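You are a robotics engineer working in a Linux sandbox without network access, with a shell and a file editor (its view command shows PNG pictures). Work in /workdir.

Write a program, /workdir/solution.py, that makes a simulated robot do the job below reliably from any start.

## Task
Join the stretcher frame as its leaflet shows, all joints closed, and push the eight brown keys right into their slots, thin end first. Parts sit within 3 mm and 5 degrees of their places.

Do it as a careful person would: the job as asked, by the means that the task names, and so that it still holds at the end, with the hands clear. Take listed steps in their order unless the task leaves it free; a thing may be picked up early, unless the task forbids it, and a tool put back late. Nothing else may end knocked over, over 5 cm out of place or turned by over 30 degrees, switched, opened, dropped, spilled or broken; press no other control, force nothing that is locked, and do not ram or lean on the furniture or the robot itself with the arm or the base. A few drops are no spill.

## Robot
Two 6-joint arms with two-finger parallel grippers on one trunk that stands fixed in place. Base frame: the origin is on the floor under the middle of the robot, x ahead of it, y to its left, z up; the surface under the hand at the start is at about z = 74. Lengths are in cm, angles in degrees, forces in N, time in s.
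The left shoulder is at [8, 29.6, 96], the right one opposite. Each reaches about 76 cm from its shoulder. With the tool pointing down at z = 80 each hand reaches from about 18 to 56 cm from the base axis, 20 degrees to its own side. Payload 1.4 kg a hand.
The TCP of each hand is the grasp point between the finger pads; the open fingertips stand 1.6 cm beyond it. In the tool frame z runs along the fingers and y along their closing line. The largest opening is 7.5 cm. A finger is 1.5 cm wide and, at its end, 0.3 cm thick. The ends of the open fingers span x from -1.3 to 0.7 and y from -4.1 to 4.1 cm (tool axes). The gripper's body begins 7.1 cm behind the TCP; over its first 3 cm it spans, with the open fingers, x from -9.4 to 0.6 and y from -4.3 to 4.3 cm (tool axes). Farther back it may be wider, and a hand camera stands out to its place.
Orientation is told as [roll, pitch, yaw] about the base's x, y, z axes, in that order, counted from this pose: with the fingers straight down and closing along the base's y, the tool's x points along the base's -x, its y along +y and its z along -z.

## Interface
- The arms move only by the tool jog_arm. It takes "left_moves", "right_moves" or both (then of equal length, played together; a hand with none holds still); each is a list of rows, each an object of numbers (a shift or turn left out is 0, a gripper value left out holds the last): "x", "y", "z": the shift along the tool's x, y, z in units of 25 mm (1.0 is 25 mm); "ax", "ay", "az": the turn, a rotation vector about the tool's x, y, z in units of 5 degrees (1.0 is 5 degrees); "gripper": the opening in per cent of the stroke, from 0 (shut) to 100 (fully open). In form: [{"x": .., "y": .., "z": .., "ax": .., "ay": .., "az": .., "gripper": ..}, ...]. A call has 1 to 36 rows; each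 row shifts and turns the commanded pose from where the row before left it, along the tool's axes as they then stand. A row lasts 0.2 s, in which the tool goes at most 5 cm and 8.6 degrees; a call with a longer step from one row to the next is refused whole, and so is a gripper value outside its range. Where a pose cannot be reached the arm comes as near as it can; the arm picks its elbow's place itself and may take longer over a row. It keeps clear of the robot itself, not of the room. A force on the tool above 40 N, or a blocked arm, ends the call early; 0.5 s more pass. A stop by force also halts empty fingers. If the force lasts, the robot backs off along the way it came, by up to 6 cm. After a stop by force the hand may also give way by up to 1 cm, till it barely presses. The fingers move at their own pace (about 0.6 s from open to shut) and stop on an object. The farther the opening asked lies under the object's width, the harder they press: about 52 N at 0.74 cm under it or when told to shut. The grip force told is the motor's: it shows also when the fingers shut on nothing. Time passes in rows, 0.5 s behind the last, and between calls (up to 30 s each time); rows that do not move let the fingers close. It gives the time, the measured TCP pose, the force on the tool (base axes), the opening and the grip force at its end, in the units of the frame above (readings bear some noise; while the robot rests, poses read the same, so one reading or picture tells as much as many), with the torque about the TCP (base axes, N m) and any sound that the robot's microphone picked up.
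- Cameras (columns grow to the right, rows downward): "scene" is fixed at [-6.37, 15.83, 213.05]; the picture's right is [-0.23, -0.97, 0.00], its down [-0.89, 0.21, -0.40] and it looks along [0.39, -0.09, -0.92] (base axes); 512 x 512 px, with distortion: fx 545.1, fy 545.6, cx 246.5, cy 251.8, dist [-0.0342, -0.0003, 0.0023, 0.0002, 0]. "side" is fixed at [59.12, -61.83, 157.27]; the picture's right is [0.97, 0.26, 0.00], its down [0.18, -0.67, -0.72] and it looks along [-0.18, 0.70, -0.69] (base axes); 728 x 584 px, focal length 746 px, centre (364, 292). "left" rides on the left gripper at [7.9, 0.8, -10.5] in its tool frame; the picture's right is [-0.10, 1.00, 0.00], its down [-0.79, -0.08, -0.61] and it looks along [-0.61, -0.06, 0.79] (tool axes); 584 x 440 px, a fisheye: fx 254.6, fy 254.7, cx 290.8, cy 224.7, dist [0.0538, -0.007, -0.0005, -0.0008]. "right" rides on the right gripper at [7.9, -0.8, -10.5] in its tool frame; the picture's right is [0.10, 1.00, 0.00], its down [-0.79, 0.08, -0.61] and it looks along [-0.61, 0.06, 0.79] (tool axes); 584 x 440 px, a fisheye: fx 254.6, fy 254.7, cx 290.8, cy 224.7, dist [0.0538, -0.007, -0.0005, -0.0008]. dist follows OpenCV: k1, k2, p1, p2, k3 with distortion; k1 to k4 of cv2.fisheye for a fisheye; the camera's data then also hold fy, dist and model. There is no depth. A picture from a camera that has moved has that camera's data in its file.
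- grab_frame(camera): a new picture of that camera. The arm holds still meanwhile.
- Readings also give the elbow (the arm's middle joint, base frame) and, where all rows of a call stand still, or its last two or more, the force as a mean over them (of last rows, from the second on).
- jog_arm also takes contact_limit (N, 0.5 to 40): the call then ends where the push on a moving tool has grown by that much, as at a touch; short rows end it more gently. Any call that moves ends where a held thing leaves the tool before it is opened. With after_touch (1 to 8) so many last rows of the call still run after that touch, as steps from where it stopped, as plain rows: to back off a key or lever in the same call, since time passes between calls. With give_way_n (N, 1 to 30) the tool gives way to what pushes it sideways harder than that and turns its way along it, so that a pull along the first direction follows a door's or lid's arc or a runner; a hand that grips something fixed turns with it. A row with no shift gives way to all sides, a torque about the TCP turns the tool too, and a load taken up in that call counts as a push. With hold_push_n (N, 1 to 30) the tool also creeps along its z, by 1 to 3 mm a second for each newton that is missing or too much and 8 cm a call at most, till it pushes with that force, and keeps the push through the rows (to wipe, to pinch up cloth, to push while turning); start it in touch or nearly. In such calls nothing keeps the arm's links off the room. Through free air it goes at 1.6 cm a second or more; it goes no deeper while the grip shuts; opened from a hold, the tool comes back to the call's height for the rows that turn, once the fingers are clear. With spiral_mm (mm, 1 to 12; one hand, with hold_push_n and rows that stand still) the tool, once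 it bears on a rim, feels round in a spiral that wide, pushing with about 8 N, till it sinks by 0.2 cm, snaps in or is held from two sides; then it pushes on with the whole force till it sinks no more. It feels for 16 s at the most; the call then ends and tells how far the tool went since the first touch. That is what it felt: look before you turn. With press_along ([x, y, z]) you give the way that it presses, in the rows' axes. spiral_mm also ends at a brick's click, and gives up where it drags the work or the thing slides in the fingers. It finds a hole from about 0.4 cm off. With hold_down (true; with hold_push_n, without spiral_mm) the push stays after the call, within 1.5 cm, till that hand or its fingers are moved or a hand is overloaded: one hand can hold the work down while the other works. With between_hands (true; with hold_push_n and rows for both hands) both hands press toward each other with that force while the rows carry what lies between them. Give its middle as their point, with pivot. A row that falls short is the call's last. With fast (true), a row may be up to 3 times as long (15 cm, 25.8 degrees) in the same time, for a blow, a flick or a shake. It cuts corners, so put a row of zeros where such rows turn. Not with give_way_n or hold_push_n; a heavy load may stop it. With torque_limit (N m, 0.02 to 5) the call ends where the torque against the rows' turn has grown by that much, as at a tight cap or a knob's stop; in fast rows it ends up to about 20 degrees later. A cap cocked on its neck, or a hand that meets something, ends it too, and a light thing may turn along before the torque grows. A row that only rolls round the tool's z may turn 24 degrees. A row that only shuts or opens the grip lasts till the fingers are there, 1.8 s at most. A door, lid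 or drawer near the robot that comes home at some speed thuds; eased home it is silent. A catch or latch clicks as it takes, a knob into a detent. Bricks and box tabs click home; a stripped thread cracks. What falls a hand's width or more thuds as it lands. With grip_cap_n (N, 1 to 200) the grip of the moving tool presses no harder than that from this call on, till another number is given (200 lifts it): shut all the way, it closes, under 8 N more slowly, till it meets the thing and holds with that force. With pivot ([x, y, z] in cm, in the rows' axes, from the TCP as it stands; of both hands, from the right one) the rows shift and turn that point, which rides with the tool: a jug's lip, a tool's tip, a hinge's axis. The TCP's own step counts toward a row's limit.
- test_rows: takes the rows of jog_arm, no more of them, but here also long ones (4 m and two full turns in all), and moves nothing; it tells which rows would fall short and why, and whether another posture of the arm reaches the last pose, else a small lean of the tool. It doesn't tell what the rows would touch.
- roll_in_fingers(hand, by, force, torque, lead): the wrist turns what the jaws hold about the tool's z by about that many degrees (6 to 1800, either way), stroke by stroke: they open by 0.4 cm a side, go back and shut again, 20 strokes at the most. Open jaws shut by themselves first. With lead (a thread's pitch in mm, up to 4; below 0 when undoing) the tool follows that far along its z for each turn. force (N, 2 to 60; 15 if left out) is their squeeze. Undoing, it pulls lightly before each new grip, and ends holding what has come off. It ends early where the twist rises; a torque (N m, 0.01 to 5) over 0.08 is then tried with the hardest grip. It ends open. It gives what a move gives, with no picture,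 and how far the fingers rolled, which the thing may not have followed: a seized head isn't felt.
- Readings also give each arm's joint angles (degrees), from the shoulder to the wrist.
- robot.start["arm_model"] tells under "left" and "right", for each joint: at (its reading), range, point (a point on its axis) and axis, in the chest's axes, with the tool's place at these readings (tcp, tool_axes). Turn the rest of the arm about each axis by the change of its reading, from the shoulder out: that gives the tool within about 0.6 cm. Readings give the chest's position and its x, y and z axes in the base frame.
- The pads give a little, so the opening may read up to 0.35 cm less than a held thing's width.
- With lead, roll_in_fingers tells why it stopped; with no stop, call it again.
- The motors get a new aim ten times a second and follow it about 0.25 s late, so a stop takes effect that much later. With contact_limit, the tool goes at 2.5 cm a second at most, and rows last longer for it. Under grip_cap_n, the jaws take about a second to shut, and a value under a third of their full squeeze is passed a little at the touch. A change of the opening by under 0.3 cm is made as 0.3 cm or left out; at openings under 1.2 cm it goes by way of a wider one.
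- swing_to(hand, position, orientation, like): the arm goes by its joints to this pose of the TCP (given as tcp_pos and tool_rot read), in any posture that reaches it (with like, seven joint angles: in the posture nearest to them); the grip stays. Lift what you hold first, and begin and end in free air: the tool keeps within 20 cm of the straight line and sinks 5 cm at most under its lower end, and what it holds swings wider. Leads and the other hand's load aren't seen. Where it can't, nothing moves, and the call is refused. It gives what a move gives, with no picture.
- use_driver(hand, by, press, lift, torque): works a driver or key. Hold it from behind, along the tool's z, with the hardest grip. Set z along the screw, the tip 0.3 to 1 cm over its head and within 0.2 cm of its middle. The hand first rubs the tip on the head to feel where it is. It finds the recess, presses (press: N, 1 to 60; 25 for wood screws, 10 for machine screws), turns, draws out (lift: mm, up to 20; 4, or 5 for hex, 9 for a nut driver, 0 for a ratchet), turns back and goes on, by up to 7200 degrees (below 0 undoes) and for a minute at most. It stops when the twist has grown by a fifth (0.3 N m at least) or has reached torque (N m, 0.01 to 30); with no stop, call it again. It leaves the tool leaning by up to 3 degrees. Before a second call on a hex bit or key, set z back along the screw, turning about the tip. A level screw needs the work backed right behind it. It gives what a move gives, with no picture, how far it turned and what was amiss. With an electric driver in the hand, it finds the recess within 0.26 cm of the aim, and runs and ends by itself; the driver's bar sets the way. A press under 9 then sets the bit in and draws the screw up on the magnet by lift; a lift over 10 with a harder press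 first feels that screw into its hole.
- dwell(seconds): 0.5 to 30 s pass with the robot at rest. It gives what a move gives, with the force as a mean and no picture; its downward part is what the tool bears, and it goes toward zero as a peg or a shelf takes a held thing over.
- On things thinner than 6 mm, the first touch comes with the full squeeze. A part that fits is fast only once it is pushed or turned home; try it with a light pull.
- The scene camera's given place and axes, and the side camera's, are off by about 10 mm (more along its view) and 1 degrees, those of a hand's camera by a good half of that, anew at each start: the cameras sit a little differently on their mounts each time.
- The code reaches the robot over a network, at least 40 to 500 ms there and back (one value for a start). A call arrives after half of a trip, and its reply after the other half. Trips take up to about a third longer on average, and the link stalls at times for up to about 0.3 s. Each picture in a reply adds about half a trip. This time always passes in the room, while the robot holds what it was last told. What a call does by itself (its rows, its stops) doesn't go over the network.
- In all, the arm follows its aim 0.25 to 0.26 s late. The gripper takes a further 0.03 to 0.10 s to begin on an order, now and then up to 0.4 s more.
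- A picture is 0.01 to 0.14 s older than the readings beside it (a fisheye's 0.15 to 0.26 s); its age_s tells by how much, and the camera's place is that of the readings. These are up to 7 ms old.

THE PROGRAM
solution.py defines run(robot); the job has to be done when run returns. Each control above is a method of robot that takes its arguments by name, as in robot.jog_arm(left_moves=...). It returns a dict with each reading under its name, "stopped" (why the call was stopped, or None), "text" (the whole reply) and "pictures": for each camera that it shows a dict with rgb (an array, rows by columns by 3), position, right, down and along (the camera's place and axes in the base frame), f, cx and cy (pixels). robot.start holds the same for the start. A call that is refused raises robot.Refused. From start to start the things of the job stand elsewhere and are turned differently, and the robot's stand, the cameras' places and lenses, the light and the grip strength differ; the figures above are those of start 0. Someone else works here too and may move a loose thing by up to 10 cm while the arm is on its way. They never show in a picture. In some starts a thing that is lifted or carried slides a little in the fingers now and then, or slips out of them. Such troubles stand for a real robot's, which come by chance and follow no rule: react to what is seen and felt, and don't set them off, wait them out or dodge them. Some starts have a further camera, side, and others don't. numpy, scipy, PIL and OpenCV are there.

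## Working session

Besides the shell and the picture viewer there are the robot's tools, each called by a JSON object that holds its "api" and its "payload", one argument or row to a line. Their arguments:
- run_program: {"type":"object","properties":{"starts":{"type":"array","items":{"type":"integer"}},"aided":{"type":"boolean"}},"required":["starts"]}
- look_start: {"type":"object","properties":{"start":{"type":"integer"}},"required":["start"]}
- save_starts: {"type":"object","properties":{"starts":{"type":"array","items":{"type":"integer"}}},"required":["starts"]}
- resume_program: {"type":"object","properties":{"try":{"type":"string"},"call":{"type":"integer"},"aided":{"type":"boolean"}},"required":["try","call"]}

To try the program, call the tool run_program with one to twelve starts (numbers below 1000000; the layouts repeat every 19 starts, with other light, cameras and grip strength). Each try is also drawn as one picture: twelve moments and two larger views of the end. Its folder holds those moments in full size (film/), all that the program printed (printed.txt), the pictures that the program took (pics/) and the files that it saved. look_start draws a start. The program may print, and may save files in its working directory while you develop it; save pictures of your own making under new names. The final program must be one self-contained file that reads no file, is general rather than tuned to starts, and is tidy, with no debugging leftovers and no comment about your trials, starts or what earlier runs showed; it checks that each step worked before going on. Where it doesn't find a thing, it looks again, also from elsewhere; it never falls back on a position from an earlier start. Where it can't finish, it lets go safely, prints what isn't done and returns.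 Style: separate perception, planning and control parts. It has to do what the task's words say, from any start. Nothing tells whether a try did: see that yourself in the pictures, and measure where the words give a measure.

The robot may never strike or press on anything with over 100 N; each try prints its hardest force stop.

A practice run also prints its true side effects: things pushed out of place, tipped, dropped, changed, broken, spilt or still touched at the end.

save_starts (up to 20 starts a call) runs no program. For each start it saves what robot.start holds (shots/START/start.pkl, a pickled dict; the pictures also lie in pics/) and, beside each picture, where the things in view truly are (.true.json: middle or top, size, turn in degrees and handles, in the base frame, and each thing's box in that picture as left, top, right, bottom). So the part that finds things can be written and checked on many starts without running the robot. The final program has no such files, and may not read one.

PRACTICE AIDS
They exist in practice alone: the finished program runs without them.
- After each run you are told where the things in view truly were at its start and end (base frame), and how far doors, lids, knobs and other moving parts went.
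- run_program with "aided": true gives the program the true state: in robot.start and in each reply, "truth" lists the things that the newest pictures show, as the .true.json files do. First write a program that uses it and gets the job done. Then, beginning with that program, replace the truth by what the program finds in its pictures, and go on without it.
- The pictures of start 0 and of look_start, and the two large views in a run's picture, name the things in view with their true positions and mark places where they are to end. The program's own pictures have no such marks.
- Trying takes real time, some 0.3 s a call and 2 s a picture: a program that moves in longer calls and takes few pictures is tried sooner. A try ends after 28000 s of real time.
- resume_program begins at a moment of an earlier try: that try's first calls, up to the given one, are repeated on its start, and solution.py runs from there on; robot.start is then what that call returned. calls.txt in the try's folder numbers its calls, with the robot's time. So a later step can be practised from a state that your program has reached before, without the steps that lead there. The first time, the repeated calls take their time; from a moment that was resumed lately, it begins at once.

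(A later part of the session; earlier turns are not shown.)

{"api": "resume_program", "payload": {
  "try": "037_start63",
  "call": 899
}}

```text
start 63: the program ran to its end; ended at 1954 s after 247 calls; force stops 0; side effects: none; picture: runs/046_start63/film.png
truly, at the start (base frame, cm): stamped stretcher bar middle [66.9, 24.5, 75.7], turned 98.0 degrees; long stretcher bar middle [33.9, 18.3, 75.7], turned 89.0 degrees; short stretcher bar middle [53.2, 30.2, 75.7], turned -28.0 degrees; short stretcher bar middle [37.5, 44.5, 75.7], turned 76.0 degrees; cross brace middle [45.4, 11.0, 75.7], turned -52.0 degrees; canvas key middle [35.9, -13.0, 75.9], turned -159.0 degrees; canvas key middle [38.7, -20.5, 75.9], turned -159.0 degrees; canvas key middle [40.8, -11.2, 75.9], turned -159.0 degrees; canvas key middle [43.6, -18.7, 75.9], turned -159.0 degrees; canvas key middle [45.6, -9.3, 75.9], turned -159.0 degrees; canvas key middle [48.4, -16.8, 75.9], turned -159.0 degrees; canvas key middle [50.5, -7.5, 75.9], turned -159.0 degrees; canvas key middle [53.3, -15.0, 75.9], turned -159.0 degrees; green small tube middle [49.4, -40.4, 75.4], turned -90.0 degrees; paint box middle [48.8, -47.0, 75.3], turned -90.0 degrees; yellow small tube middle [49.4, -53.6, 75.4], turned 90.0 degrees
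truly, at the end (base frame, cm): stamped stretcher bar middle [52.2, 26.6, 75.7], turned -89.0 degrees; long stretcher bar middle [35.3, 26.3, 75.7], turned 91.0 degrees; short stretcher bar middle [43.3, 44.8, 75.7], turned -89.0 degrees; short stretcher bar middle [44.2, 8.0, 75.7], turned 91.0 degrees; cross brace middle [43.8, 26.4, 75.7], turned -89.0 degrees; canvas key middle [36.7, 39.5, 75.7], turned 91.0 degrees; canvas key middle [34.8, -14.0, 74.7], turned 103.0 degrees; canvas key middle [37.3, 13.1, 75.7], turned 91.0 degrees; canvas key middle [40.2, 43.1, 75.7], turned 2.0 degrees; canvas key middle [50.7, 13.3, 75.7], turned -88.0 degrees; canvas key middle [40.9, 9.7, 75.7], turned -180.0 degrees; canvas key middle [50.1, 39.7, 75.7], turned -88.0 degrees; canvas key middle [47.3, 9.8, 75.7], turned -178.0 degrees; dipper cup middle [34.0, 56.5, 75.7], turned 90.0 degrees; head rail middle [34.0, 68.5, 74.6], turned -90.0 degrees; dipper cup middle [42.0, 56.5, 75.7], turned 90.0 degrees
Not done: 1 of the keys are not right in.
```

```bash
cd /workdir && grep -v "^      #" runs/046_start63/log.txt | sed -n '19,200p' | sed -E 's/(r0|L1|S2|b3|s4|s5):[0-9]+\/[0-9]+!? ?//g; s/^(STEP [0-9]+).*/\1/' | cut -c1-150 | uniq | head -70
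```

```text
[np.float32(1.0), np.float32(0.4172027), np.float32(1.0), np.float32(1.0), np.float32(1.0), np.float32(1.0), np.float32(1.0), np.float32(0.0)]
    look 24 scene 0.2s 
STEP 24
 bring k6[37.61 -16.44 74.65|0.0 0.0 -119.1]
  view [ 37.61 -16.44  74.65]
    look 26 right 0.3s k7:5/9 k13:2/6!
STEP 26
 bring k6[37.61 -16.36 74.65|0.0 0.0 -121.2]
  drag k6[37.61 -16.36 74.65|0.0 0.0 -121.2] right hold(at-0.1 flip1 p0 sk0.0) c0.0 [-4. -4.  0.]
    look 28 right 0.4s k6:23/45! k7:3/8! k13:2/6!
SETBACK 28 the part has moved ['<genexpr>', 'key_up', 'g', 'bring', 'free_key', 'g', 'drag', 'hover']
STEP 28
  view [ 37.61 -16.37  74.  ]
    look 30 right 0.8s k7:3/8! k13:2/6!
STEP 30
 bring k6[37.59 -16.26 74.55|-1.1 -0.0 -122.9]
  rake right hold(at1.5 flip1 p0 sk0.0) c1.7 [[[ -0.54   0.84   0.    38.77]
  [ -0.84  -0.54   0.   -17.02]
  [  0.     0.     1.    74.7 ]
  [  0.     0.     0.     1.  ]]

 [[ -0.54   0.84   0.    37.96]
  [ -0.84  -0.54   0.   -16.49]
  [  0.     0.     1.    74.7 ]
  [  0.     0.     0.     1.  ]]

 [[ -0.54   0.84   0.    37.14]
  [ -0.84  -0.54   0.   -15.97]
  [  0.     0.     1.    74.7 ]
  [  0.     0.     0.     1.  ]]

 [[ -0.54   0.84   0.    36.33]
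  [ -0.84  -0.54   0.   -15.44]
  [  0.     0.     1.    74.7 ]
  [  0.     0.     0.     1.  ]]]
    look 36 right 0.8s k7:3/8! k13:2/6!
STEP 36
 bring k6[36.68 -15.21 74.79|0.1 -0.0 -160.8]
  view [ 36.68 -15.21  74.79]
    look 38 right 0.1s k7:3/8! k13:2/6!
STEP 38
 bring k6[36.70 -15.24 74.87|-0.0 -0.0 -160.8]
  drag k6[36.70 -15.24 74.87|-0.0 -0.0 -160.8] right hold(at-0.1 flip1 p-15 sk0.0) c2.1 [-4. -4.  0.]
    look 40 right 0.5s k7:2/9! k13:2/6!
    look 43 right 0.4s k7:0/6! k13:2/6!
    look 45 right 0.5s k7:1/6! k13:2/6!
SETBACK 48 stopped in row 7 (right hand): the force on the tool changed by as much as was asked; the commanded pose now lies on the row's line, as far
    look 50 right 0.5s k6:2/21! k7:0/7! k13:2/6!
STEP 50
 bring k6[36.69 -15.28 74.84|4.8 0.1 -161.0]
  rake right hold(at0.0 flip0 p0 sk0.0) c0.1 [[[ -0.95   0.33   0.    36.24]
  [ -0.33  -0.95   0.   -13.96]
  [  0.     0.     1.    75.62]
  [  0.     0.     0.     1.  ]]

 [[ -0.95   0.33   0.    36.55]
  [ -0.33  -0.95   0.   -14.87]
  [  0.     0.     1.    75.62]
  [  0.     0.     0.     1.  ]]

 [[ -0.95   0.33   0.    36.87]
  [ -0.33  -0.95   0.   -15.79]
  [  0.     0.     1.    75.62]
  [  0.     0.     0.     1.  ]]

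 [[ -0.95   0.33   0.    37.18]
  [ -0.33  -0.95   0.   -16.7 ]
  [  0.     0.     1.    75.62]
  [  0.     0.     0.     1.  ]]]
    look 56 right 0.7s k7:0/7! k13:2/6!
```

```bash
cd /workdir && ls runs | tail -5 && df -h . | tail -1 && wc -l src/* && grep -vE '^ +\[|^$|^      #' runs/046_start63/log.txt | cut -c1-170 | sed -n '1,400p' | tail -n 220
```

```text
041_start0
042_start70
044_start63
045_start63
046_start63
/dev/vda        252G   15G   67G  19% /
   142 src/10_geometry.py
    61 src/15_kinematics.py
   144 src/20_shapes.py
   294 src/30_edges.py
   142 src/35_search.py
   389 src/40_world.py
   256 src/45_eyes.py
   208 src/50_holds.py
   160 src/55_space.py
   286 src/60_plan.py
   116 src/65_frame.py
   138 src/70_arm.py
   555 src/75_skills.py
   318 src/80_job.py
  3209 total
  survey
    look 3 scene 1.4s r0:206/225 L1:134/144 S2:123/192 b3:37/55 LOST s4 LOST s5 LOST k7 LOST k8 LOST k9 LOST k10 LOST k11 LOST k12 LOST k13
  view [ 43.01 -15.09  74.  ]
    look 5 right 0.4s r0:229/258 L1:54/64 S2:8/16! b3:37/55! LOST s4 LOST s5 LOST k7 LOST k8 LOST k9 LOST k10 LOST k11 LOST k12 LOST k13
  view [42.36 26.1  75.7 ]
    look 8 left 0.4s r0:229/258! L1:134/152 S2:155/170 b3:99/107 LOST s4 LOST s5 LOST k7 LOST k8 LOST k9 LOST k10 LOST k11 LOST k12 LOST k13
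  view [42.81 26.13 75.7 ]
    look 10 left 0.5s r0:84/88 L1:138/170 S2:185/203 b3:102/105 LOST s4 LOST s5 LOST k7 LOST k8 LOST k9 LOST k10 LOST k11 LOST k12 LOST k13
  view [42.83 26.17 75.7 ]
    look 14 right 0.5s r0:53/53 L1:249/282 S2:158/171 b3:77/83 LOST s4 LOST s5 LOST k7 LOST k8 LOST k9 LOST k10 LOST k11 LOST k12 LOST k13
  view [42.8  26.09 75.7 ]
    look 18 left 0.4s r0:53/53! L1:154/184 S2:114/114 b3:102/107 LOST s4 LOST s5 LOST k7 LOST k8 LOST k9 LOST k10 LOST k11 LOST k12 LOST k13
  survey
    look 20 scene 0.6s r0:207/225 L1:95/112 S2:112/156 b3:36/54 LOST s4 LOST s5 LOST k7 LOST k8 LOST k9 LOST k10 LOST k11 LOST k12 LOST k13
['r0[44.20 -14.88 74.00|0.0 0.0 20.2]', 'L1[34.29 25.92 75.70|-0.0 0.0 -89.6]', 'S2[51.63 26.19 75.70|0.0 0.0 -89.2]', 'b3[42.32 26.07 75.70|0.0 0.0 0.5]', 's4lost', 's5l
s4[-0.   0.2  0. ] s5[ 0.   0.2 -0. ] b3[ 0.01  0.91 -0.3 ] L1[-0.04  0.54 -0.35] keys 
  view [43.23 26.08 76.7 ]
    look 22 left 0.5s r0:145/147 L1:178/207 S2:147/171 b3:83/86 s4:56/67 s5:54/68 k6:3/6! LOST k7 LOST k8 LOST k9 LOST k10 LOST k11 LOST k12 LOST k13
[np.float32(1.0), np.float32(0.4172027), np.float32(1.0), np.float32(1.0), np.float32(1.0), np.float32(1.0), np.float32(1.0), np.float32(0.0)]
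    look 24 scene 0.2s r0:208/225 L1:97/100 S2:119/161 b3:37/54 s4:50/61 s5:54/57
STEP 24 t=1520.9 s4[ 0.01  0.09 -0.18] s5[-0.03  0.23 -0.13] b3[-0.02  0.93 -0.29] L1[-0.06  0.53 -0.33] keys 2.40 2.40 2.40 2.40 2.39 2.40 2.41
 bring k6[37.61 -16.44 74.65|0.0 0.0 -119.1]
  view [ 37.61 -16.44  74.65]
    look 26 right 0.3s r0:272/342 L1:12/12 S2:78/86 b3:42/46 s4:25/28 s5:76/84 k7:5/9 k13:2/6!
STEP 26 t=1526.8 s4[ 0.02  0.08 -0.18] s5[-0.04  0.24 -0.19] b3[-0.02  0.55 -0.3 ] L1[-0.04  0.53 -0.33] keys 2.40 2.40 2.40 2.40 2.39 2.40 2.41
 bring k6[37.61 -16.36 74.65|0.0 0.0 -121.2]
  drag k6[37.61 -16.36 74.65|0.0 0.0 -121.2] right hold(at-0.1 flip1 p0 sk0.0) c0.0 [-4. -4.  0.]
    look 28 right 0.4s r0:401/449 L1:56/57 S2:54/61 b3:50/52 s4:35/43 s5:103/104 k6:23/45! k7:3/8! k13:2/6!
SETBACK 28 the part has moved ['<genexpr>', 'key_up', 'g', 'bring', 'free_key', 'g', 'drag', 'hover']
STEP 28 t=1530.7 s4[ 0.03  0.08 -0.19] s5[-0.04  0.24 -0.23] b3[-0.01  0.53 -0.3 ] L1[-0.03  0.53 -0.33] keys 2.40 2.40 2.40 2.40 2.39 2.40 2.41
  view [ 37.61 -16.37  74.  ]
    look 30 right 0.8s r0:302/356 L1:56/57! S2:25/30 b3:50/52! s4:35/43! s5:54/54 k7:3/8! k13:2/6!
STEP 30 t=1534.0 s4[ 0.03  0.08 -0.19] s5[-0.04  0.24 -0.21] b3[-0.    0.53 -0.3 ] L1[-0.02  0.52 -0.33] keys 2.40 2.40 2.40 2.40 2.39 2.40 2.41
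 bring k6[37.59 -16.26 74.55|-1.1 -0.0 -122.9]
  rake right hold(at1.5 flip1 p0 sk0.0) c1.7 [[[ -0.54   0.84   0.    38.77]
    look 36 right 0.8s r0:407/494 L1:56/57! S2:33/33 b3:50/52! s4:35/43! s5:30/30 k7:3/8! k13:2/6!
STEP 36 t=1545.5 s4[ 0.08  0.06 -0.2 ] s5[ 0.02  0.23 -0.21] b3[ 0.05  0.51 -0.31] L1[ 0.03  0.51 -0.34] keys 2.40 2.40 2.40 2.40 2.39 2.40 2.41
 bring k6[36.68 -15.21 74.79|0.1 -0.0 -160.8]
  view [ 36.68 -15.21  74.79]
    look 38 right 0.1s r0:347/383 L1:56/57! S2:33/33! b3:50/52! s4:35/43! s5:30/30! k7:3/8! k13:2/6!
STEP 38 t=1552.8 s4[ 0.08  0.06 -0.21] s5[ 0.02  0.23 -0.24] b3[ 0.05  0.52 -0.31] L1[ 0.03  0.52 -0.33] keys 2.40 2.40 2.40 2.40 2.39 2.40 2.41
 bring k6[36.70 -15.24 74.87|-0.0 -0.0 -160.8]
  drag k6[36.70 -15.24 74.87|-0.0 -0.0 -160.8] right hold(at-0.1 flip1 p-15 sk0.0) c2.1 [-4. -4.  0.]
    look 40 right 0.5s r0:318/418 L1:86/88 S2:72/79 b3:47/49 s4:33/47 s5:83/86 k7:2/9! k13:2/6!
    look 43 right 0.4s r0:343/403 L1:76/78 S2:43/46 b3:46/48 s4:36/46 s5:84/85 k7:0/6! k13:2/6!
    look 45 right 0.5s r0:352/405 L1:75/77 S2:43/48 b3:46/48 s4:32/46 s5:84/86 k7:1/6! k13:2/6!
SETBACK 48 stopped in row 7 (right hand): the force on the tool changed by as much as was asked; the commanded pose now lies on the row's line, as far along as the tool g
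    look 50 right 0.5s r0:323/390 L1:78/80 S2:48/54 b3:46/48 s4:33/46 s5:83/84 k6:2/21! k7:0/7! k13:2/6!
STEP 50 t=1567.1 s4[ 0.13 -0.02 -0.36] s5[ 0.06  0.18 -0.46] b3[ 0.1   0.45 -0.56] L1[ 0.13  0.46 -0.27] keys 2.40 2.40 2.40 2.40 2.39 2.40 2.41
 bring k6[36.69 -15.28 74.84|4.8 0.1 -161.0]
  rake right hold(at0.0 flip0 p0 sk0.0) c0.1 [[[ -0.95   0.33   0.    36.24]
    look 56 right 0.7s r0:426/487 L1:78/80! S2:48/54! b3:46/48! s4:33/46! s5:83/84! k7:0/7! k13:2/6!
STEP 56 t=1579.4 s4[ 0.13 -0.   -0.36] s5[ 0.06  0.17 -0.48] b3[ 0.1   0.45 -0.57] L1[ 0.13  0.45 -0.26] keys 2.40 2.40 2.40 2.40 2.39 2.40 2.41
 bring k6[36.88 -15.65 74.69|-0.0 -0.2 -164.4]
  view [ 36.88 -15.65  74.69]
    look 58 right 0.1s r0:388/422 L1:78/80! S2:48/54! b3:46/48! s4:33/46! s5:83/84! k7:0/7! k13:2/6!
STEP 58 t=1582.4 s4[ 0.13 -0.   -0.36] s5[ 0.06  0.17 -0.48] b3[ 0.1   0.45 -0.57] L1[ 0.13  0.45 -0.26] keys 2.40 2.40 2.40 2.40 2.39 2.40 2.41
 bring k6[36.88 -15.63 74.72|0.6 -1.3 -164.8]
  drag k6[36.88 -15.63 74.72|0.6 -1.3 -164.8] left hold(at1.5 flip1 p0 sk15.0) c2.6 [-4.  1.  0.]
    look 61 left 0.2s r0:252/297 L1:48/48 S2:54/62 b3:17/19 s4:33/46! s5:84/88 k7:0/7! k13:2/6!
    look 64 left 0.2s r0:268/307 L1:39/40 S2:51/58 b3:6/6 s4:33/46! s5:83/89 k7:0/7! k13:2/6!
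    look 68 left 0.2s r0:260/304 L1:42/42 S2:52/59 b3:7/7 s4:33/46! s5:82/88 k7:0/7! k13:2/6!
    look 90 left 0.9s r0:0/207! L1:68/70 S2:43/43 b3:24/27 s4:33/46! s5:55/55 k7:0/7! k13:2/6! LOST k6
STEP 90 t=1626.4 s4[ 0.12  0.04 -0.26] s5[ 0.06  0.12 -0.43] b3[ 0.08  0.48 -0.54] L1[ 0.12  0.45 -0.15] keys 2.40 2.40 2.42 2.40 2.39 2.40 2.41
  view [ 32.9  -14.63  74.  ]
    look 93 right 0.8s r0:0/366! L1:68/70! S2:6/6 b3:24/27! s4:33/46! s5:13/13 k7:0/7! k13:2/6!
STEP 93 t=1638.4 s4[ 0.15  0.03 -0.28] s5[ 0.1   0.11 -0.46] b3[ 0.11  0.47 -0.56] L1[ 0.17  0.44 -0.15] keys 2.40 2.40 2.42 2.40 2.39 2.40 2.41
 bring k6[33.83 -14.33 75.69|0.7 -4.4 -168.0]
  take k6[33.83 -14.33 75.69|0.7 -4.4 -168.0] left hold(at-1.9 flip0 p0 sk8)
    look 96 left 0.2s r0:0/234! L1:41/42 S2:6/6! b3:24/27! s4:33/46! s5:28/30 k7:0/7! k13:2/6!
    look 100 left 0.2s r0:0/252! L1:33/34 S2:6/6! b3:24/27! s4:33/46! s5:16/17 k7:0/7! k13:2/6!
    look 104 left 0.2s r0:0/250! L1:36/36 S2:6/6! b3:24/27! s4:33/46! s5:20/22 k7:0/7! k13:2/6!
SETBACK 110 the fingers are blocked ['<genexpr>', 'key_up', 'g', 'bring', 'g', 'take', 'descend']
    look 112 left 0.2s r0:0/245! L1:34/36 S2:6/6! b3:24/27! s4:33/46! s5:13/15 k7:0/7! k13:2/6!
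STEP 112 t=1664.3 s4[ 0.15  0.02 -0.3 ] s5[ 0.11  0.11 -0.44] b3[ 0.1   0.44 -0.56] L1[ 0.18  0.45 -0.23] keys 2.40 2.40 2.42 2.40 2.39 2.40 2.41
 bring k6[34.07 -14.37 75.27|-0.8 -2.1 -167.3]
  view [ 34.07 -14.37  75.27]
    look 115 right 0.3s r0:2/181! L1:36/41 S2:99/103 b3:50/52 s4:51/58 s5:100/105 k6:0/14! k7:2/8! k10:3/8! k13:2/6!
STEP 115 t=1677.5 s4[ 0.12 -0.02 -0.51] s5[ 0.08  0.13 -0.49] b3[ 0.09  0.45 -0.72] L1[ 0.15  0.42 -0.37] keys 2.40 2.40 2.42 2.40 2.39 2.40 2.41
  view [ 34.08 -14.38  74.  ]
    look 118 left 0.7s r0:1/397! L1:36/41! S2:99/103! b3:50/52! s4:51/58! s5:100/105! k7:2/8! k10:3/8! k13:2/6! LOST k6
STEP 118 t=1690.4 s4[ 0.12 -0.02 -0.51] s5[ 0.08  0.13 -0.49] b3[ 0.09  0.45 -0.72] L1[ 0.15  0.42 -0.37] keys 2.40 2.40 2.42 2.40 2.39 2.40 2.41
  survey
    look 120 scene 2.6s r0:0/223! L1:97/101 S2:117/161 b3:36/55 s4:50/61 s5:54/57
STEP 120 t=1698.1 s4[ 0.08 -0.02 -0.32] s5[ 0.06  0.18 -0.38] b3[ 0.08  0.51 -0.54] L1[ 0.11  0.46 -0.39] keys 2.40 2.41 2.42 2.40 2.38 2.40 2.41
 bring k6[34.21 -14.15 75.87|-0.1 0.0 -168.0]
  take k6[34.21 -14.15 75.87|-0.1 0.0 -168.0] right hold(at-2.1 flip1 p0 sk8)
    look 122 right 0.3s r0:1/295! L1:52/54 S2:39/42 b3:36/37 s4:50/61! s5:69/70 k6:31/68!
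SETBACK 122 the part has moved ['<genexpr>', 'key_up', 'g', 'bring', 'g', 'take', 'hover']
STEP 122 t=1706.3 s4[ 0.08 -0.   -0.32] s5[ 0.06  0.18 -0.36] b3[ 0.07  0.47 -0.54] L1[ 0.11  0.46 -0.36] keys 2.40 2.41 2.42 2.40 2.38 2.40 2.41
  view [ 34.2  -14.15  74.  ]
    look 124 right 0.8s r0:6/245! L1:53/63 S2:67/71 b3:36/37! s4:50/61! s5:71/74 LOST k6
STEP 124 t=1711.3 s4[ 0.08 -0.01 -0.34] s5[ 0.06  0.19 -0.36] b3[ 0.07  0.47 -0.56] L1[ 0.11  0.46 -0.37] keys 2.40 2.41 2.42 2.40 2.38 2.40 2.41
  survey
    look 126 scene 2.7s r0:0/223! L1:97/101 S2:118/161 b3:37/55 s4:50/61 s5:54/57
STEP 126 t=1717.5 s4[ 0.06 -0.01 -0.32] s5[ 0.06  0.2  -0.33] b3[ 0.06  0.5  -0.5 ] L1[ 0.1   0.47 -0.37] keys 2.40 2.41 2.42 2.40 2.38 2.40 2.42
 bring k6[34.20 -14.15 75.87|-0.1 0.0 -167.9]
  take k6[34.20 -14.15 75.87|-0.1 0.0 -167.9] left hold(at-2.1 flip1 p-7 sk8)
    look 128 left 0.3s r0:0/242! L1:55/56 S2:81/89 b3:32/33 s4:50/61! s5:86/93
    look 130 left 0.3s r0:0/248! L1:48/49 S2:67/77 b3:32/34 s4:50/61! s5:87/87
    look 134 left 0.3s r0:0/264! L1:49/50 S2:62/68 b3:32/33 s4:50/61! s5:83/85
SETBACK 140 the fingers are blocked ['<genexpr>', 'key_up', 'g', 'bring', 'g', 'take', 'descend']
    look 142 left 0.3s r0:0/269! L1:49/51 S2:64/72 b3:33/35 s4:50/61! s5:84/85
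STEP 142 t=1740.3 s4[ 0.07  0.02 -0.33] s5[ 0.05  0.21 -0.44] b3[ 0.08  0.51 -0.47] L1[ 0.11  0.5  -0.31] keys 2.40 2.41 2.42 2.40 2.38 2.40 2.42
 bring k6[34.10 -14.37 75.31|3.0 3.7 -166.4]
  take k6[34.10 -14.37 75.31|3.0 3.7 -166.4] right hold(at-2.1 flip1 p-14 sk-8)
    look 145 right 0.4s r0:0/341! L1:72/74 S2:54/59 b3:46/49 s4:34/46 s5:83/86 k6:13/32!
SETBACK 145 the part has moved ['<genexpr>', 'key_up', 'g', 'bring', 'g', 'take', 'hover']
    look 147 right 1.1s r0:0/356! L1:77/78 S2:57/62 b3:46/48 s4:31/47 s5:82/85 k7:0/6! LOST k6
STEP 147 t=1754.3 s4[ 0.05  0.04 -0.32] s5[ 0.03  0.16 -0.52] b3[ 0.1   0.48 -0.53] L1[ 0.09  0.49 -0.19] keys 2.40 2.41 2.42 2.40 2.38 2.40 2.42
  view [ 34.1  -14.37  74.  ]
    look 149 right 0.8s r0:4/371! L1:39/40 S2:8/8 b3:46/48! s4:31/47! s5:82/85! k7:0/6! LOST k6
STEP 149 t=1759.1 s4[ 0.07  0.03 -0.35] s5[ 0.07  0.17 -0.54] b3[ 0.12  0.48 -0.55] L1[ 0.11  0.49 -0.22] keys 2.40 2.41 2.42 2.40 2.38 2.40 2.42
  survey
    look 151 scene 2.6s r0:0/223! L1:97/101 S2:118/161 b3:37/55 s4:51/61 s5:54/57
STEP 151 t=1764.8 s4[ 0.06  0.03 -0.34] s5[ 0.05  0.2  -0.4 ] b3[ 0.07  0.52 -0.45] L1[ 0.09  0.5  -0.24] keys 2.40 2.41 2.42 2.40 2.37 2.40 2.42
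 bring k6[34.22 -14.20 75.87|-0.1 -0.0 -167.9]
  take k6[34.22 -14.20 75.87|-0.1 -0.0 -167.9] right hold(at-2.1 flip1 p0 sk-8)
    look 153 right 0.5s r0:3/385! L1:78/82 S2:47/56 b3:47/50 s4:32/46 s5:88/88 k6:28/47 k7:3/9!
    look 156 right 0.4s r0:0/373! L1:72/73 S2:40/47 b3:49/50 s4:34/43 s5:81/83 k6:27/49 k7:1/6!
    look 157 right 0.4s r0:0/371! L1:72/73 S2:41/48 b3:49/51 s4:35/43 s5:81/83 k6:29/49 k7:1/6!
SETBACK 161 the part is not between the fingers ['<genexpr>', 'key_up', 'g', 'bring', 'g', 'take', 'check_grip']
    look 164 right 0.9s r0:3/409! L1:81/85 S2:50/59 b3:48/50 s4:49/58 s5:91/92 k7:3/9! LOST k6
STEP 164 t=1786.3 s4[ 0.09 -0.   -0.38] s5[ 0.03  0.14 -0.51] b3[ 0.08  0.49 -0.53] L1[ 0.11  0.46 -0.24] keys 2.40 2.41 2.42 2.40 2.37 2.40 2.42
  view [ 33.98 -13.45  74.  ]
    look 166 right 0.9s r0:3/348! L1:67/75 S2:55/62 b3:48/50! s4:49/58! s5:68/74 k6:19/34 k7:3/9!
STEP 166 t=1791.8 s4[ 0.1  -0.01 -0.43] s5[ 0.05  0.2  -0.4 ] b3[ 0.09  0.5  -0.56] L1[ 0.1   0.48 -0.36] keys 2.40 2.41 2.43 2.40 2.37 2.40 2.42
 bring k6[34.34 -14.26 75.87|-0.5 -0.1 19.6]
  rake right hold(at0.1 flip0 p15 sk0.0) c1.8 [[[  0.94  -0.34   0.    34.81]
    look 172 right 0.7s r0:14/509! L1:67/75! S2:55/62! b3:48/50! s4:49/58! s5:68/74! k7:3/9! LOST k6
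STEP 172 t=1803.7 s4[ 0.1  -0.   -0.43] s5[ 0.05  0.2  -0.4 ] b3[ 0.09  0.48 -0.56] L1[ 0.1   0.48 -0.36] keys 2.40 2.41 2.43 2.40 2.37 2.40 2.42
  view [ 34.34 -14.26  74.  ]
    look 174 right 0.7s r0:0/409! L1:67/75! S2:19/19 b3:48/50! s4:49/58! s5:55/55 k7:3/9! LOST k6
  rake left hold(at1.7 flip0 p0 sk15.0) c5.6 [[[ -0.33  -0.95   0.    33.93]
SETBACK 179 the fingers are blocked ['<genexpr>', 'find_parts', 'find_parts', 'look_for', 'topple', 'g', 'rake', 'descend']
    look 181 left 0.7s r0:3/440! L1:67/75! S2:19/19! b3:48/50! s4:49/58! s5:55/55! k7:3/9! LOST k6
STEP 181 t=1828.9 s4[ 0.12 -0.01 -0.48] s5[ 0.07  0.22 -0.41] b3[ 0.11  0.49 -0.61] L1[ 0.13  0.49 -0.42] keys 2.40 2.41 2.43 2.40 2.37 2.40 2.42
  view [ 32.35 -14.89  74.  ]
    look 184 right 0.9s r0:3/191! L1:34/37 S2:101/106 b3:51/53 s4:58/60 s5:95/96 k10:4/8! k13:3/6! LOST k6
  rake left hold(at1.6 flip0 p0 sk0.0) c4.6 [[[ -0.42  -0.91   0.    33.55]
SETBACK 189 the fingers are blocked ['<genexpr>', 'find_parts', 'find_parts', 'look_for', 'topple', 'g', 'rake', 'descend']
    look 191 left 0.8s r0:0/257! L1:30/33 S2:101/106! b3:51/53! s4:58/60! s5:6/7 k10:4/8! k13:3/6!
STEP 191 t=1862.1 s4[ 0.05 -0.01 -0.49] s5[ 0.04  0.22 -0.31] b3[ 0.06  0.5  -0.58] L1[ 0.09  0.47 -0.46] keys 2.40 2.41 2.43 2.40 2.37 2.40 2.42
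 bring k6[34.57 -14.19 75.85|-0.2 -1.6 -168.0]
  take k6[34.57 -14.19 75.85|-0.2 -1.6 -168.0] left hold(at-2.1 flip1 p-7 sk8)
    look 193 left 0.4s r0:0/251! L1:54/55 S2:74/81 b3:29/31 s4:58/60! s5:88/94 k10:4/8! k13:3/6!
    look 195 left 0.4s r0:0/262! L1:47/47 S2:70/78 b3:32/34 s4:58/60! s5:94/96 k10:4/8! k13:3/6!
    look 198 left 0.4s r0:0/233! L1:51/52 S2:73/79 b3:34/36 s4:58/60! s5:89/89 k10:4/8! k13:3/6!
SETBACK 198 the arm would be stretched ['<genexpr>', 'key_up', 'g', 'bring', 'g', 'take', 'hover', 'steer', 'nudge', 'play']
    look 200 left 0.4s r0:0/226! L1:64/64 S2:81/94 b3:39/41 s4:58/60! s5:81/87 k7:4/8! k10:4/8! k13:3/6!
STEP 200 t=1875.8 s4[ 0.11  0.   -0.58] s5[ 0.12  0.28 -0.54] b3[ 0.11  0.56 -0.59] L1[ 0.19  0.52 -0.45] keys 2.40 2.41 2.43 2.40 2.37 2.40 2.42
 close_up
  view [42.82 41.79 76.7 ]
    look 202 left 0.2s r0:0/226! L1:157/172 S2:152/167 b3:22/22 s4:123/131 s5:81/87!
  view [43.48 10.33 76.69]
    look 204 left 0.4s r0:0/226! L1:207/226 S2:117/122 b3:73/74 s4:123/131! s5:126/126 k10:2/11!
STEP 204 t=1887.9 s4[ 0.03  0.06 -0.21] s5[ 0.04  0.23 -0.26] b3[ 0.05  0.23 -0.27] L1[ 0.07  0.53 -0.36] keys 2.46 2.44 2.47 2.42 2.40 2.43 2.40
 close_up
  press L1[34.26 25.94 75.70|-0.0 0.0 -89.3] left hold(at3.1 flip0 p0 sk0) c0.2 0.0
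  take L1[34.26 25.94 75.70|-0.0 0.0 -89.3] left hold(at3.1 flip0 p0 sk0)
    look 206 left 0.2s r0:0/226! L1:145/146 S2:189/189 b3:153/166 s4:123/131! s5:8/11 k10:2/11!
  square_up left 0.0
    look 217 left 0.2s r0:0/226! L1:87/91 S2:171/188 b3:175/189 s4:123/131! s5:8/11! k10:2/11!
      held L1 [35.07 25.87 75.70|-0.0 0.0 -88.9] grip [3.07 0.02 0.59|-177.2 1.1 179.9] misfit [-0.08  0.12  0.11] off -0.04 S [51.99 26.24 75.70|-0.0 -0.0 91.0] RACK -0.
    look 221 left 0.2s r0:0/226! L1:137/142 S2:187/193 b3:157/167 s4:123/131! s5:7/7 k10:2/11!
STEP 221 t=1913.2 s4[-0.03  0.06  0.13] s5[-0.05  0.02  0.75] b3[-0.01  0.06  0.18] L1[-0.03  0.21  0.13] keys 2.45 2.46 2.46 2.42 2.40 2.43 2.40
 close_up
  view [43.21 41.9  76.7 ]
    look 223 left 0.2s r0:0/226! L1:145/153 S2:140/164 b3:67/71 s4:82/85 s5:7/7!
  view [43.73 10.36 76.69]
    look 225 left 0.4s r0:0/180! L1:93/97 S2:75/92 b3:67/71! s4:82/85! s5:138/142 k6:1/8!
STEP 225 t=1919.9 s4[0.01 0.08 0.12] s5[0.   0.06 0.15] b3[-0.05  0.05  0.17] L1[-0.01  0.2   0.07] keys 2.35 2.45 2.43 2.46 2.42 2.44 2.40
 close_up
  press L1[34.79 25.92 75.70|-0.0 0.0 -88.8] left hold(at3.1 flip0 p0 sk0) c0.2 0.0
  take L1[34.79 25.92 75.70|-0.0 0.0 -88.8] left hold(at3.1 flip0 p0 sk0)
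    look 227 left 0.2s r0:0/180! L1:144/146 S2:184/188 b3:146/151 s4:82/85! s5:8/8 k6:1/8!
  square_up left 0.0
    look 237 left 0.2s r0:0/180! L1:89/97 S2:174/190 b3:181/195 s4:82/85! s5:8/8! k6:1/8!
      held L1 [35.05 26.01 75.70|-0.0 0.0 -88.7] grip [3.06 0.01 0.50|-178.8 -0.1 -179.9] misfit [-0.04  0.12  0.22] off 0.00 S [51.97 26.36 75.70|-0.0 -0.0 91.0] RACK -0
    look 241 left 0.3s r0:0/180! L1:140/144 S2:185/192 b3:157/163 s4:82/85! s5:7/7 k6:1/8!
STEP 241 t=1939.0 s4[-0.03  0.15 -0.05] s5[-0.07 -0.03  0.58] b3[-0.05  0.05  0.21] L1[0.01 0.16 0.16] keys 2.36 2.46 2.43 2.47 2.42 2.44 2.40
 close_up
  view [43.23 41.98 76.7 ]
    look 243 left 0.2s r0:0/180! L1:71/88 S2:134/151 b3:157/163! s4:121/149 s5:7/7! k6:1/8!
  view [43.71 10.45 76.69]
    look 245 left 0.3s r0:0/180! L1:157/179 S2:146/157 b3:65/65 s4:121/149! s5:95/95 k6:1/8!
STEP 245 t=1948.9 s4[ 0.03  0.08 -0.04] s5[0.   0.02 0.1 ] b3[ 0.07  0.03 -0.07] L1[0.06 0.15 0.13] keys 2.42 2.50 2.36 2.39 2.39 2.41 2.44
 close_up
END 246 s4[ 0.03  0.08 -0.04] s5[0.   0.02 0.1 ] b3[ 0.07  0.03 -0.07] L1[0.06 0.15 0.13] keys 2.42 2.50 2.36 2.39 2.39 2.41 2.44 438s
```

```bash
cd /workdir && ls runs/046_start63/fit | head -80 | tr '\n' ' '; cat dev/m.py | head -30; cat dev/ex21.py
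```

```text
003_scene.jpg 005_right.jpg 008_left.jpg 010_left.jpg 014_right.jpg 018_left.jpg 020_scene.jpg 022_left.jpg 024_scene.jpg 026_right.jpg 028_right.jpg 030_right.jpg 036_right.jpg 038_right.jpg 040_right.jpg 043_right.jpg 045_right.jpg 050_right.jpg 056_right.jpg 058_right.jpg 061_left.jpg 064_left.jpg 068_left.jpg 090_left.jpg 093_right.jpg 096_left.jpg 100_left.jpg 104_left.jpg 112_left.jpg 115_right.jpg 118_left.jpg 120_scene.jpg 122_right.jpg 124_right.jpg 126_scene.jpg 128_left.jpg 130_left.jpg 134_left.jpg 142_left.jpg 145_right.jpg 147_right.jpg 149_right.jpg 151_scene.jpg 153_right.jpg 156_right.jpg 157_right.jpg 164_right.jpg 166_right.jpg 172_right.jpg 174_right.jpg 181_left.jpg 184_right.jpg 191_left.jpg 193_left.jpg 195_left.jpg 198_left.jpg 200_left.jpg 202_left.jpg 204_left.jpg 206_left.jpg 217_left.jpg 221_left.jpg 223_left.jpg 225_left.jpg 227_left.jpg 237_left.jpg 241_left.jpg 243_left.jpg 245_left.jpg import sys,glob,cv2,numpy as np
# m.py run cols scale n1 n2 ... [crop=x0,y0,x1,y1] -> pics/m.png (fit pictures)
run=glob.glob('/workdir/runs/'+sys.argv[1])[0];cols=int(sys.argv[2]);sc=float(sys.argv[3]);ims=[];crop=None
args=sys.argv[4:]
if args[-1].startswith('crop='): crop=list(map(int,args.pop()[5:].split(',')))
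for n in args:
    im=cv2.imread(glob.glob(f'{run}/fit/{int(n):03d}_*')[0])
    if crop: im=im[2*crop[1]:2*crop[3],2*crop[0]:2*crop[2]]
    im=cv2.resize(im,None,fx=sc,fy=sc,interpolation=cv2.INTER_AREA if sc<1 else cv2.INTER_CUBIC);cv2.putText(im,n,(5,20),0,.7,(0,255,255),2);ims.append(im)
H=max(i.shape[0] for i in ims);W=max(i.shape[1] for i in ims)
ims=[cv2.copyMakeBorder(i,0,H-i.shape[0],0,W-i.shape[1],0) for i in ims]
while len(ims)%cols: ims.append(np.zeros_like(ims[0]))
cv2.imwrite('/workdir/pics/m.png',np.vstack([np.hstack(ims[i:i+cols]) for i in range(0,len(ims),cols)]))

def run(robot):
    global JOB,SPY
    SPY=Spy(robot);t=time.time()
    try:
        SPY.start=pickle.load(open('/workdir/shots/63/start.pkl','rb'))
        JOB=J=Job(SPY);W=J.world;SPY.last=robot.dwell(seconds=0.5);W.read(SPY.last)
        for a in J.skills.arms.values(): a.command=a.model.reading
        a=J.skills.arms['right'];a.move(shifted(a.tool,12*UP))
        J.skills.survey()
        J.skills.view(W.rack.pose[None,:3,3],names=['right'],height=90)
        for n in ('left','left','right','left'): J.skills.view(np.array([t.pose[:3,3] for t in W.longs+W.pieces if not t.lost] or [[48,14,75]]),names=[n],height=90)
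        J.skills.survey();say([nm(t)+(pp(t.pose) if not t.lost else 'lost') for t in W.all])
        S=max(W.longs,key=lambda b:b.pose[0,3]);L=min(W.longs,key=lambda b:b.pose[0,3]);S.stamp,L.stamp=1,0
        if S.pose[0,1]>0: S.pose=S.pose@flat(0,0,0,180)
        if L.pose[0,1]<0: L.pose=L.pose@flat(0,0,0,180)
        for p,h in zip([p for p in W.pieces if p.lost],SHORT_HOMES): p.shape=SHORT;W.put(p,S.pose@shifted(h,(0,0.2,0)),(.3,.3,.003,.02,.02,1));p.narrow=-5
        for b in W.longs+W.pieces: b.facing=8
        F=J.frame=Frame(W);W.joined=F.bars();J.planner.site=F.stamped.pose;J.keying=True
        say(status())
        free=[k for k in W.keys if not k.lost and norm(k.pose[:2,3]-(38,-16))<4]
        last=free[0] if free else W.keys[0]
        if not free: last.pose=flat(38,-16,75,0);last.lost=True
        v=J.skills.view(apply(F.stamped.pose,lattice([13.2,-13.2],(1.6,15.2),[1])))
        br=[sample(v.colours.key,v.project(s.key_at(KEY_HOME-1)[None,None,:3,3]))[0,0] for s in F.slots];say(br)
        slots=[s for k,s in enumerate(F.slots) if k!=4+int(np.argmin(br[4:]))]
        for k,s in zip([k for k in W.keys if k is not last],slots): W.tie(k,s.bar,s.key_at(KEY_HOME),(0.06,0.06,0.03,1,1,2));k.driven=True
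        J.skills.park(*HANDS);J.eyes.terrain=Terrain(J.eyes.look("scene"),W.things);JOB.run();say('END',SPY.n,status(),f'{time.time()-t:.0f}s')
    except Exception:
        say('CRASH',traceback.format_exc());print('CRASH')
```

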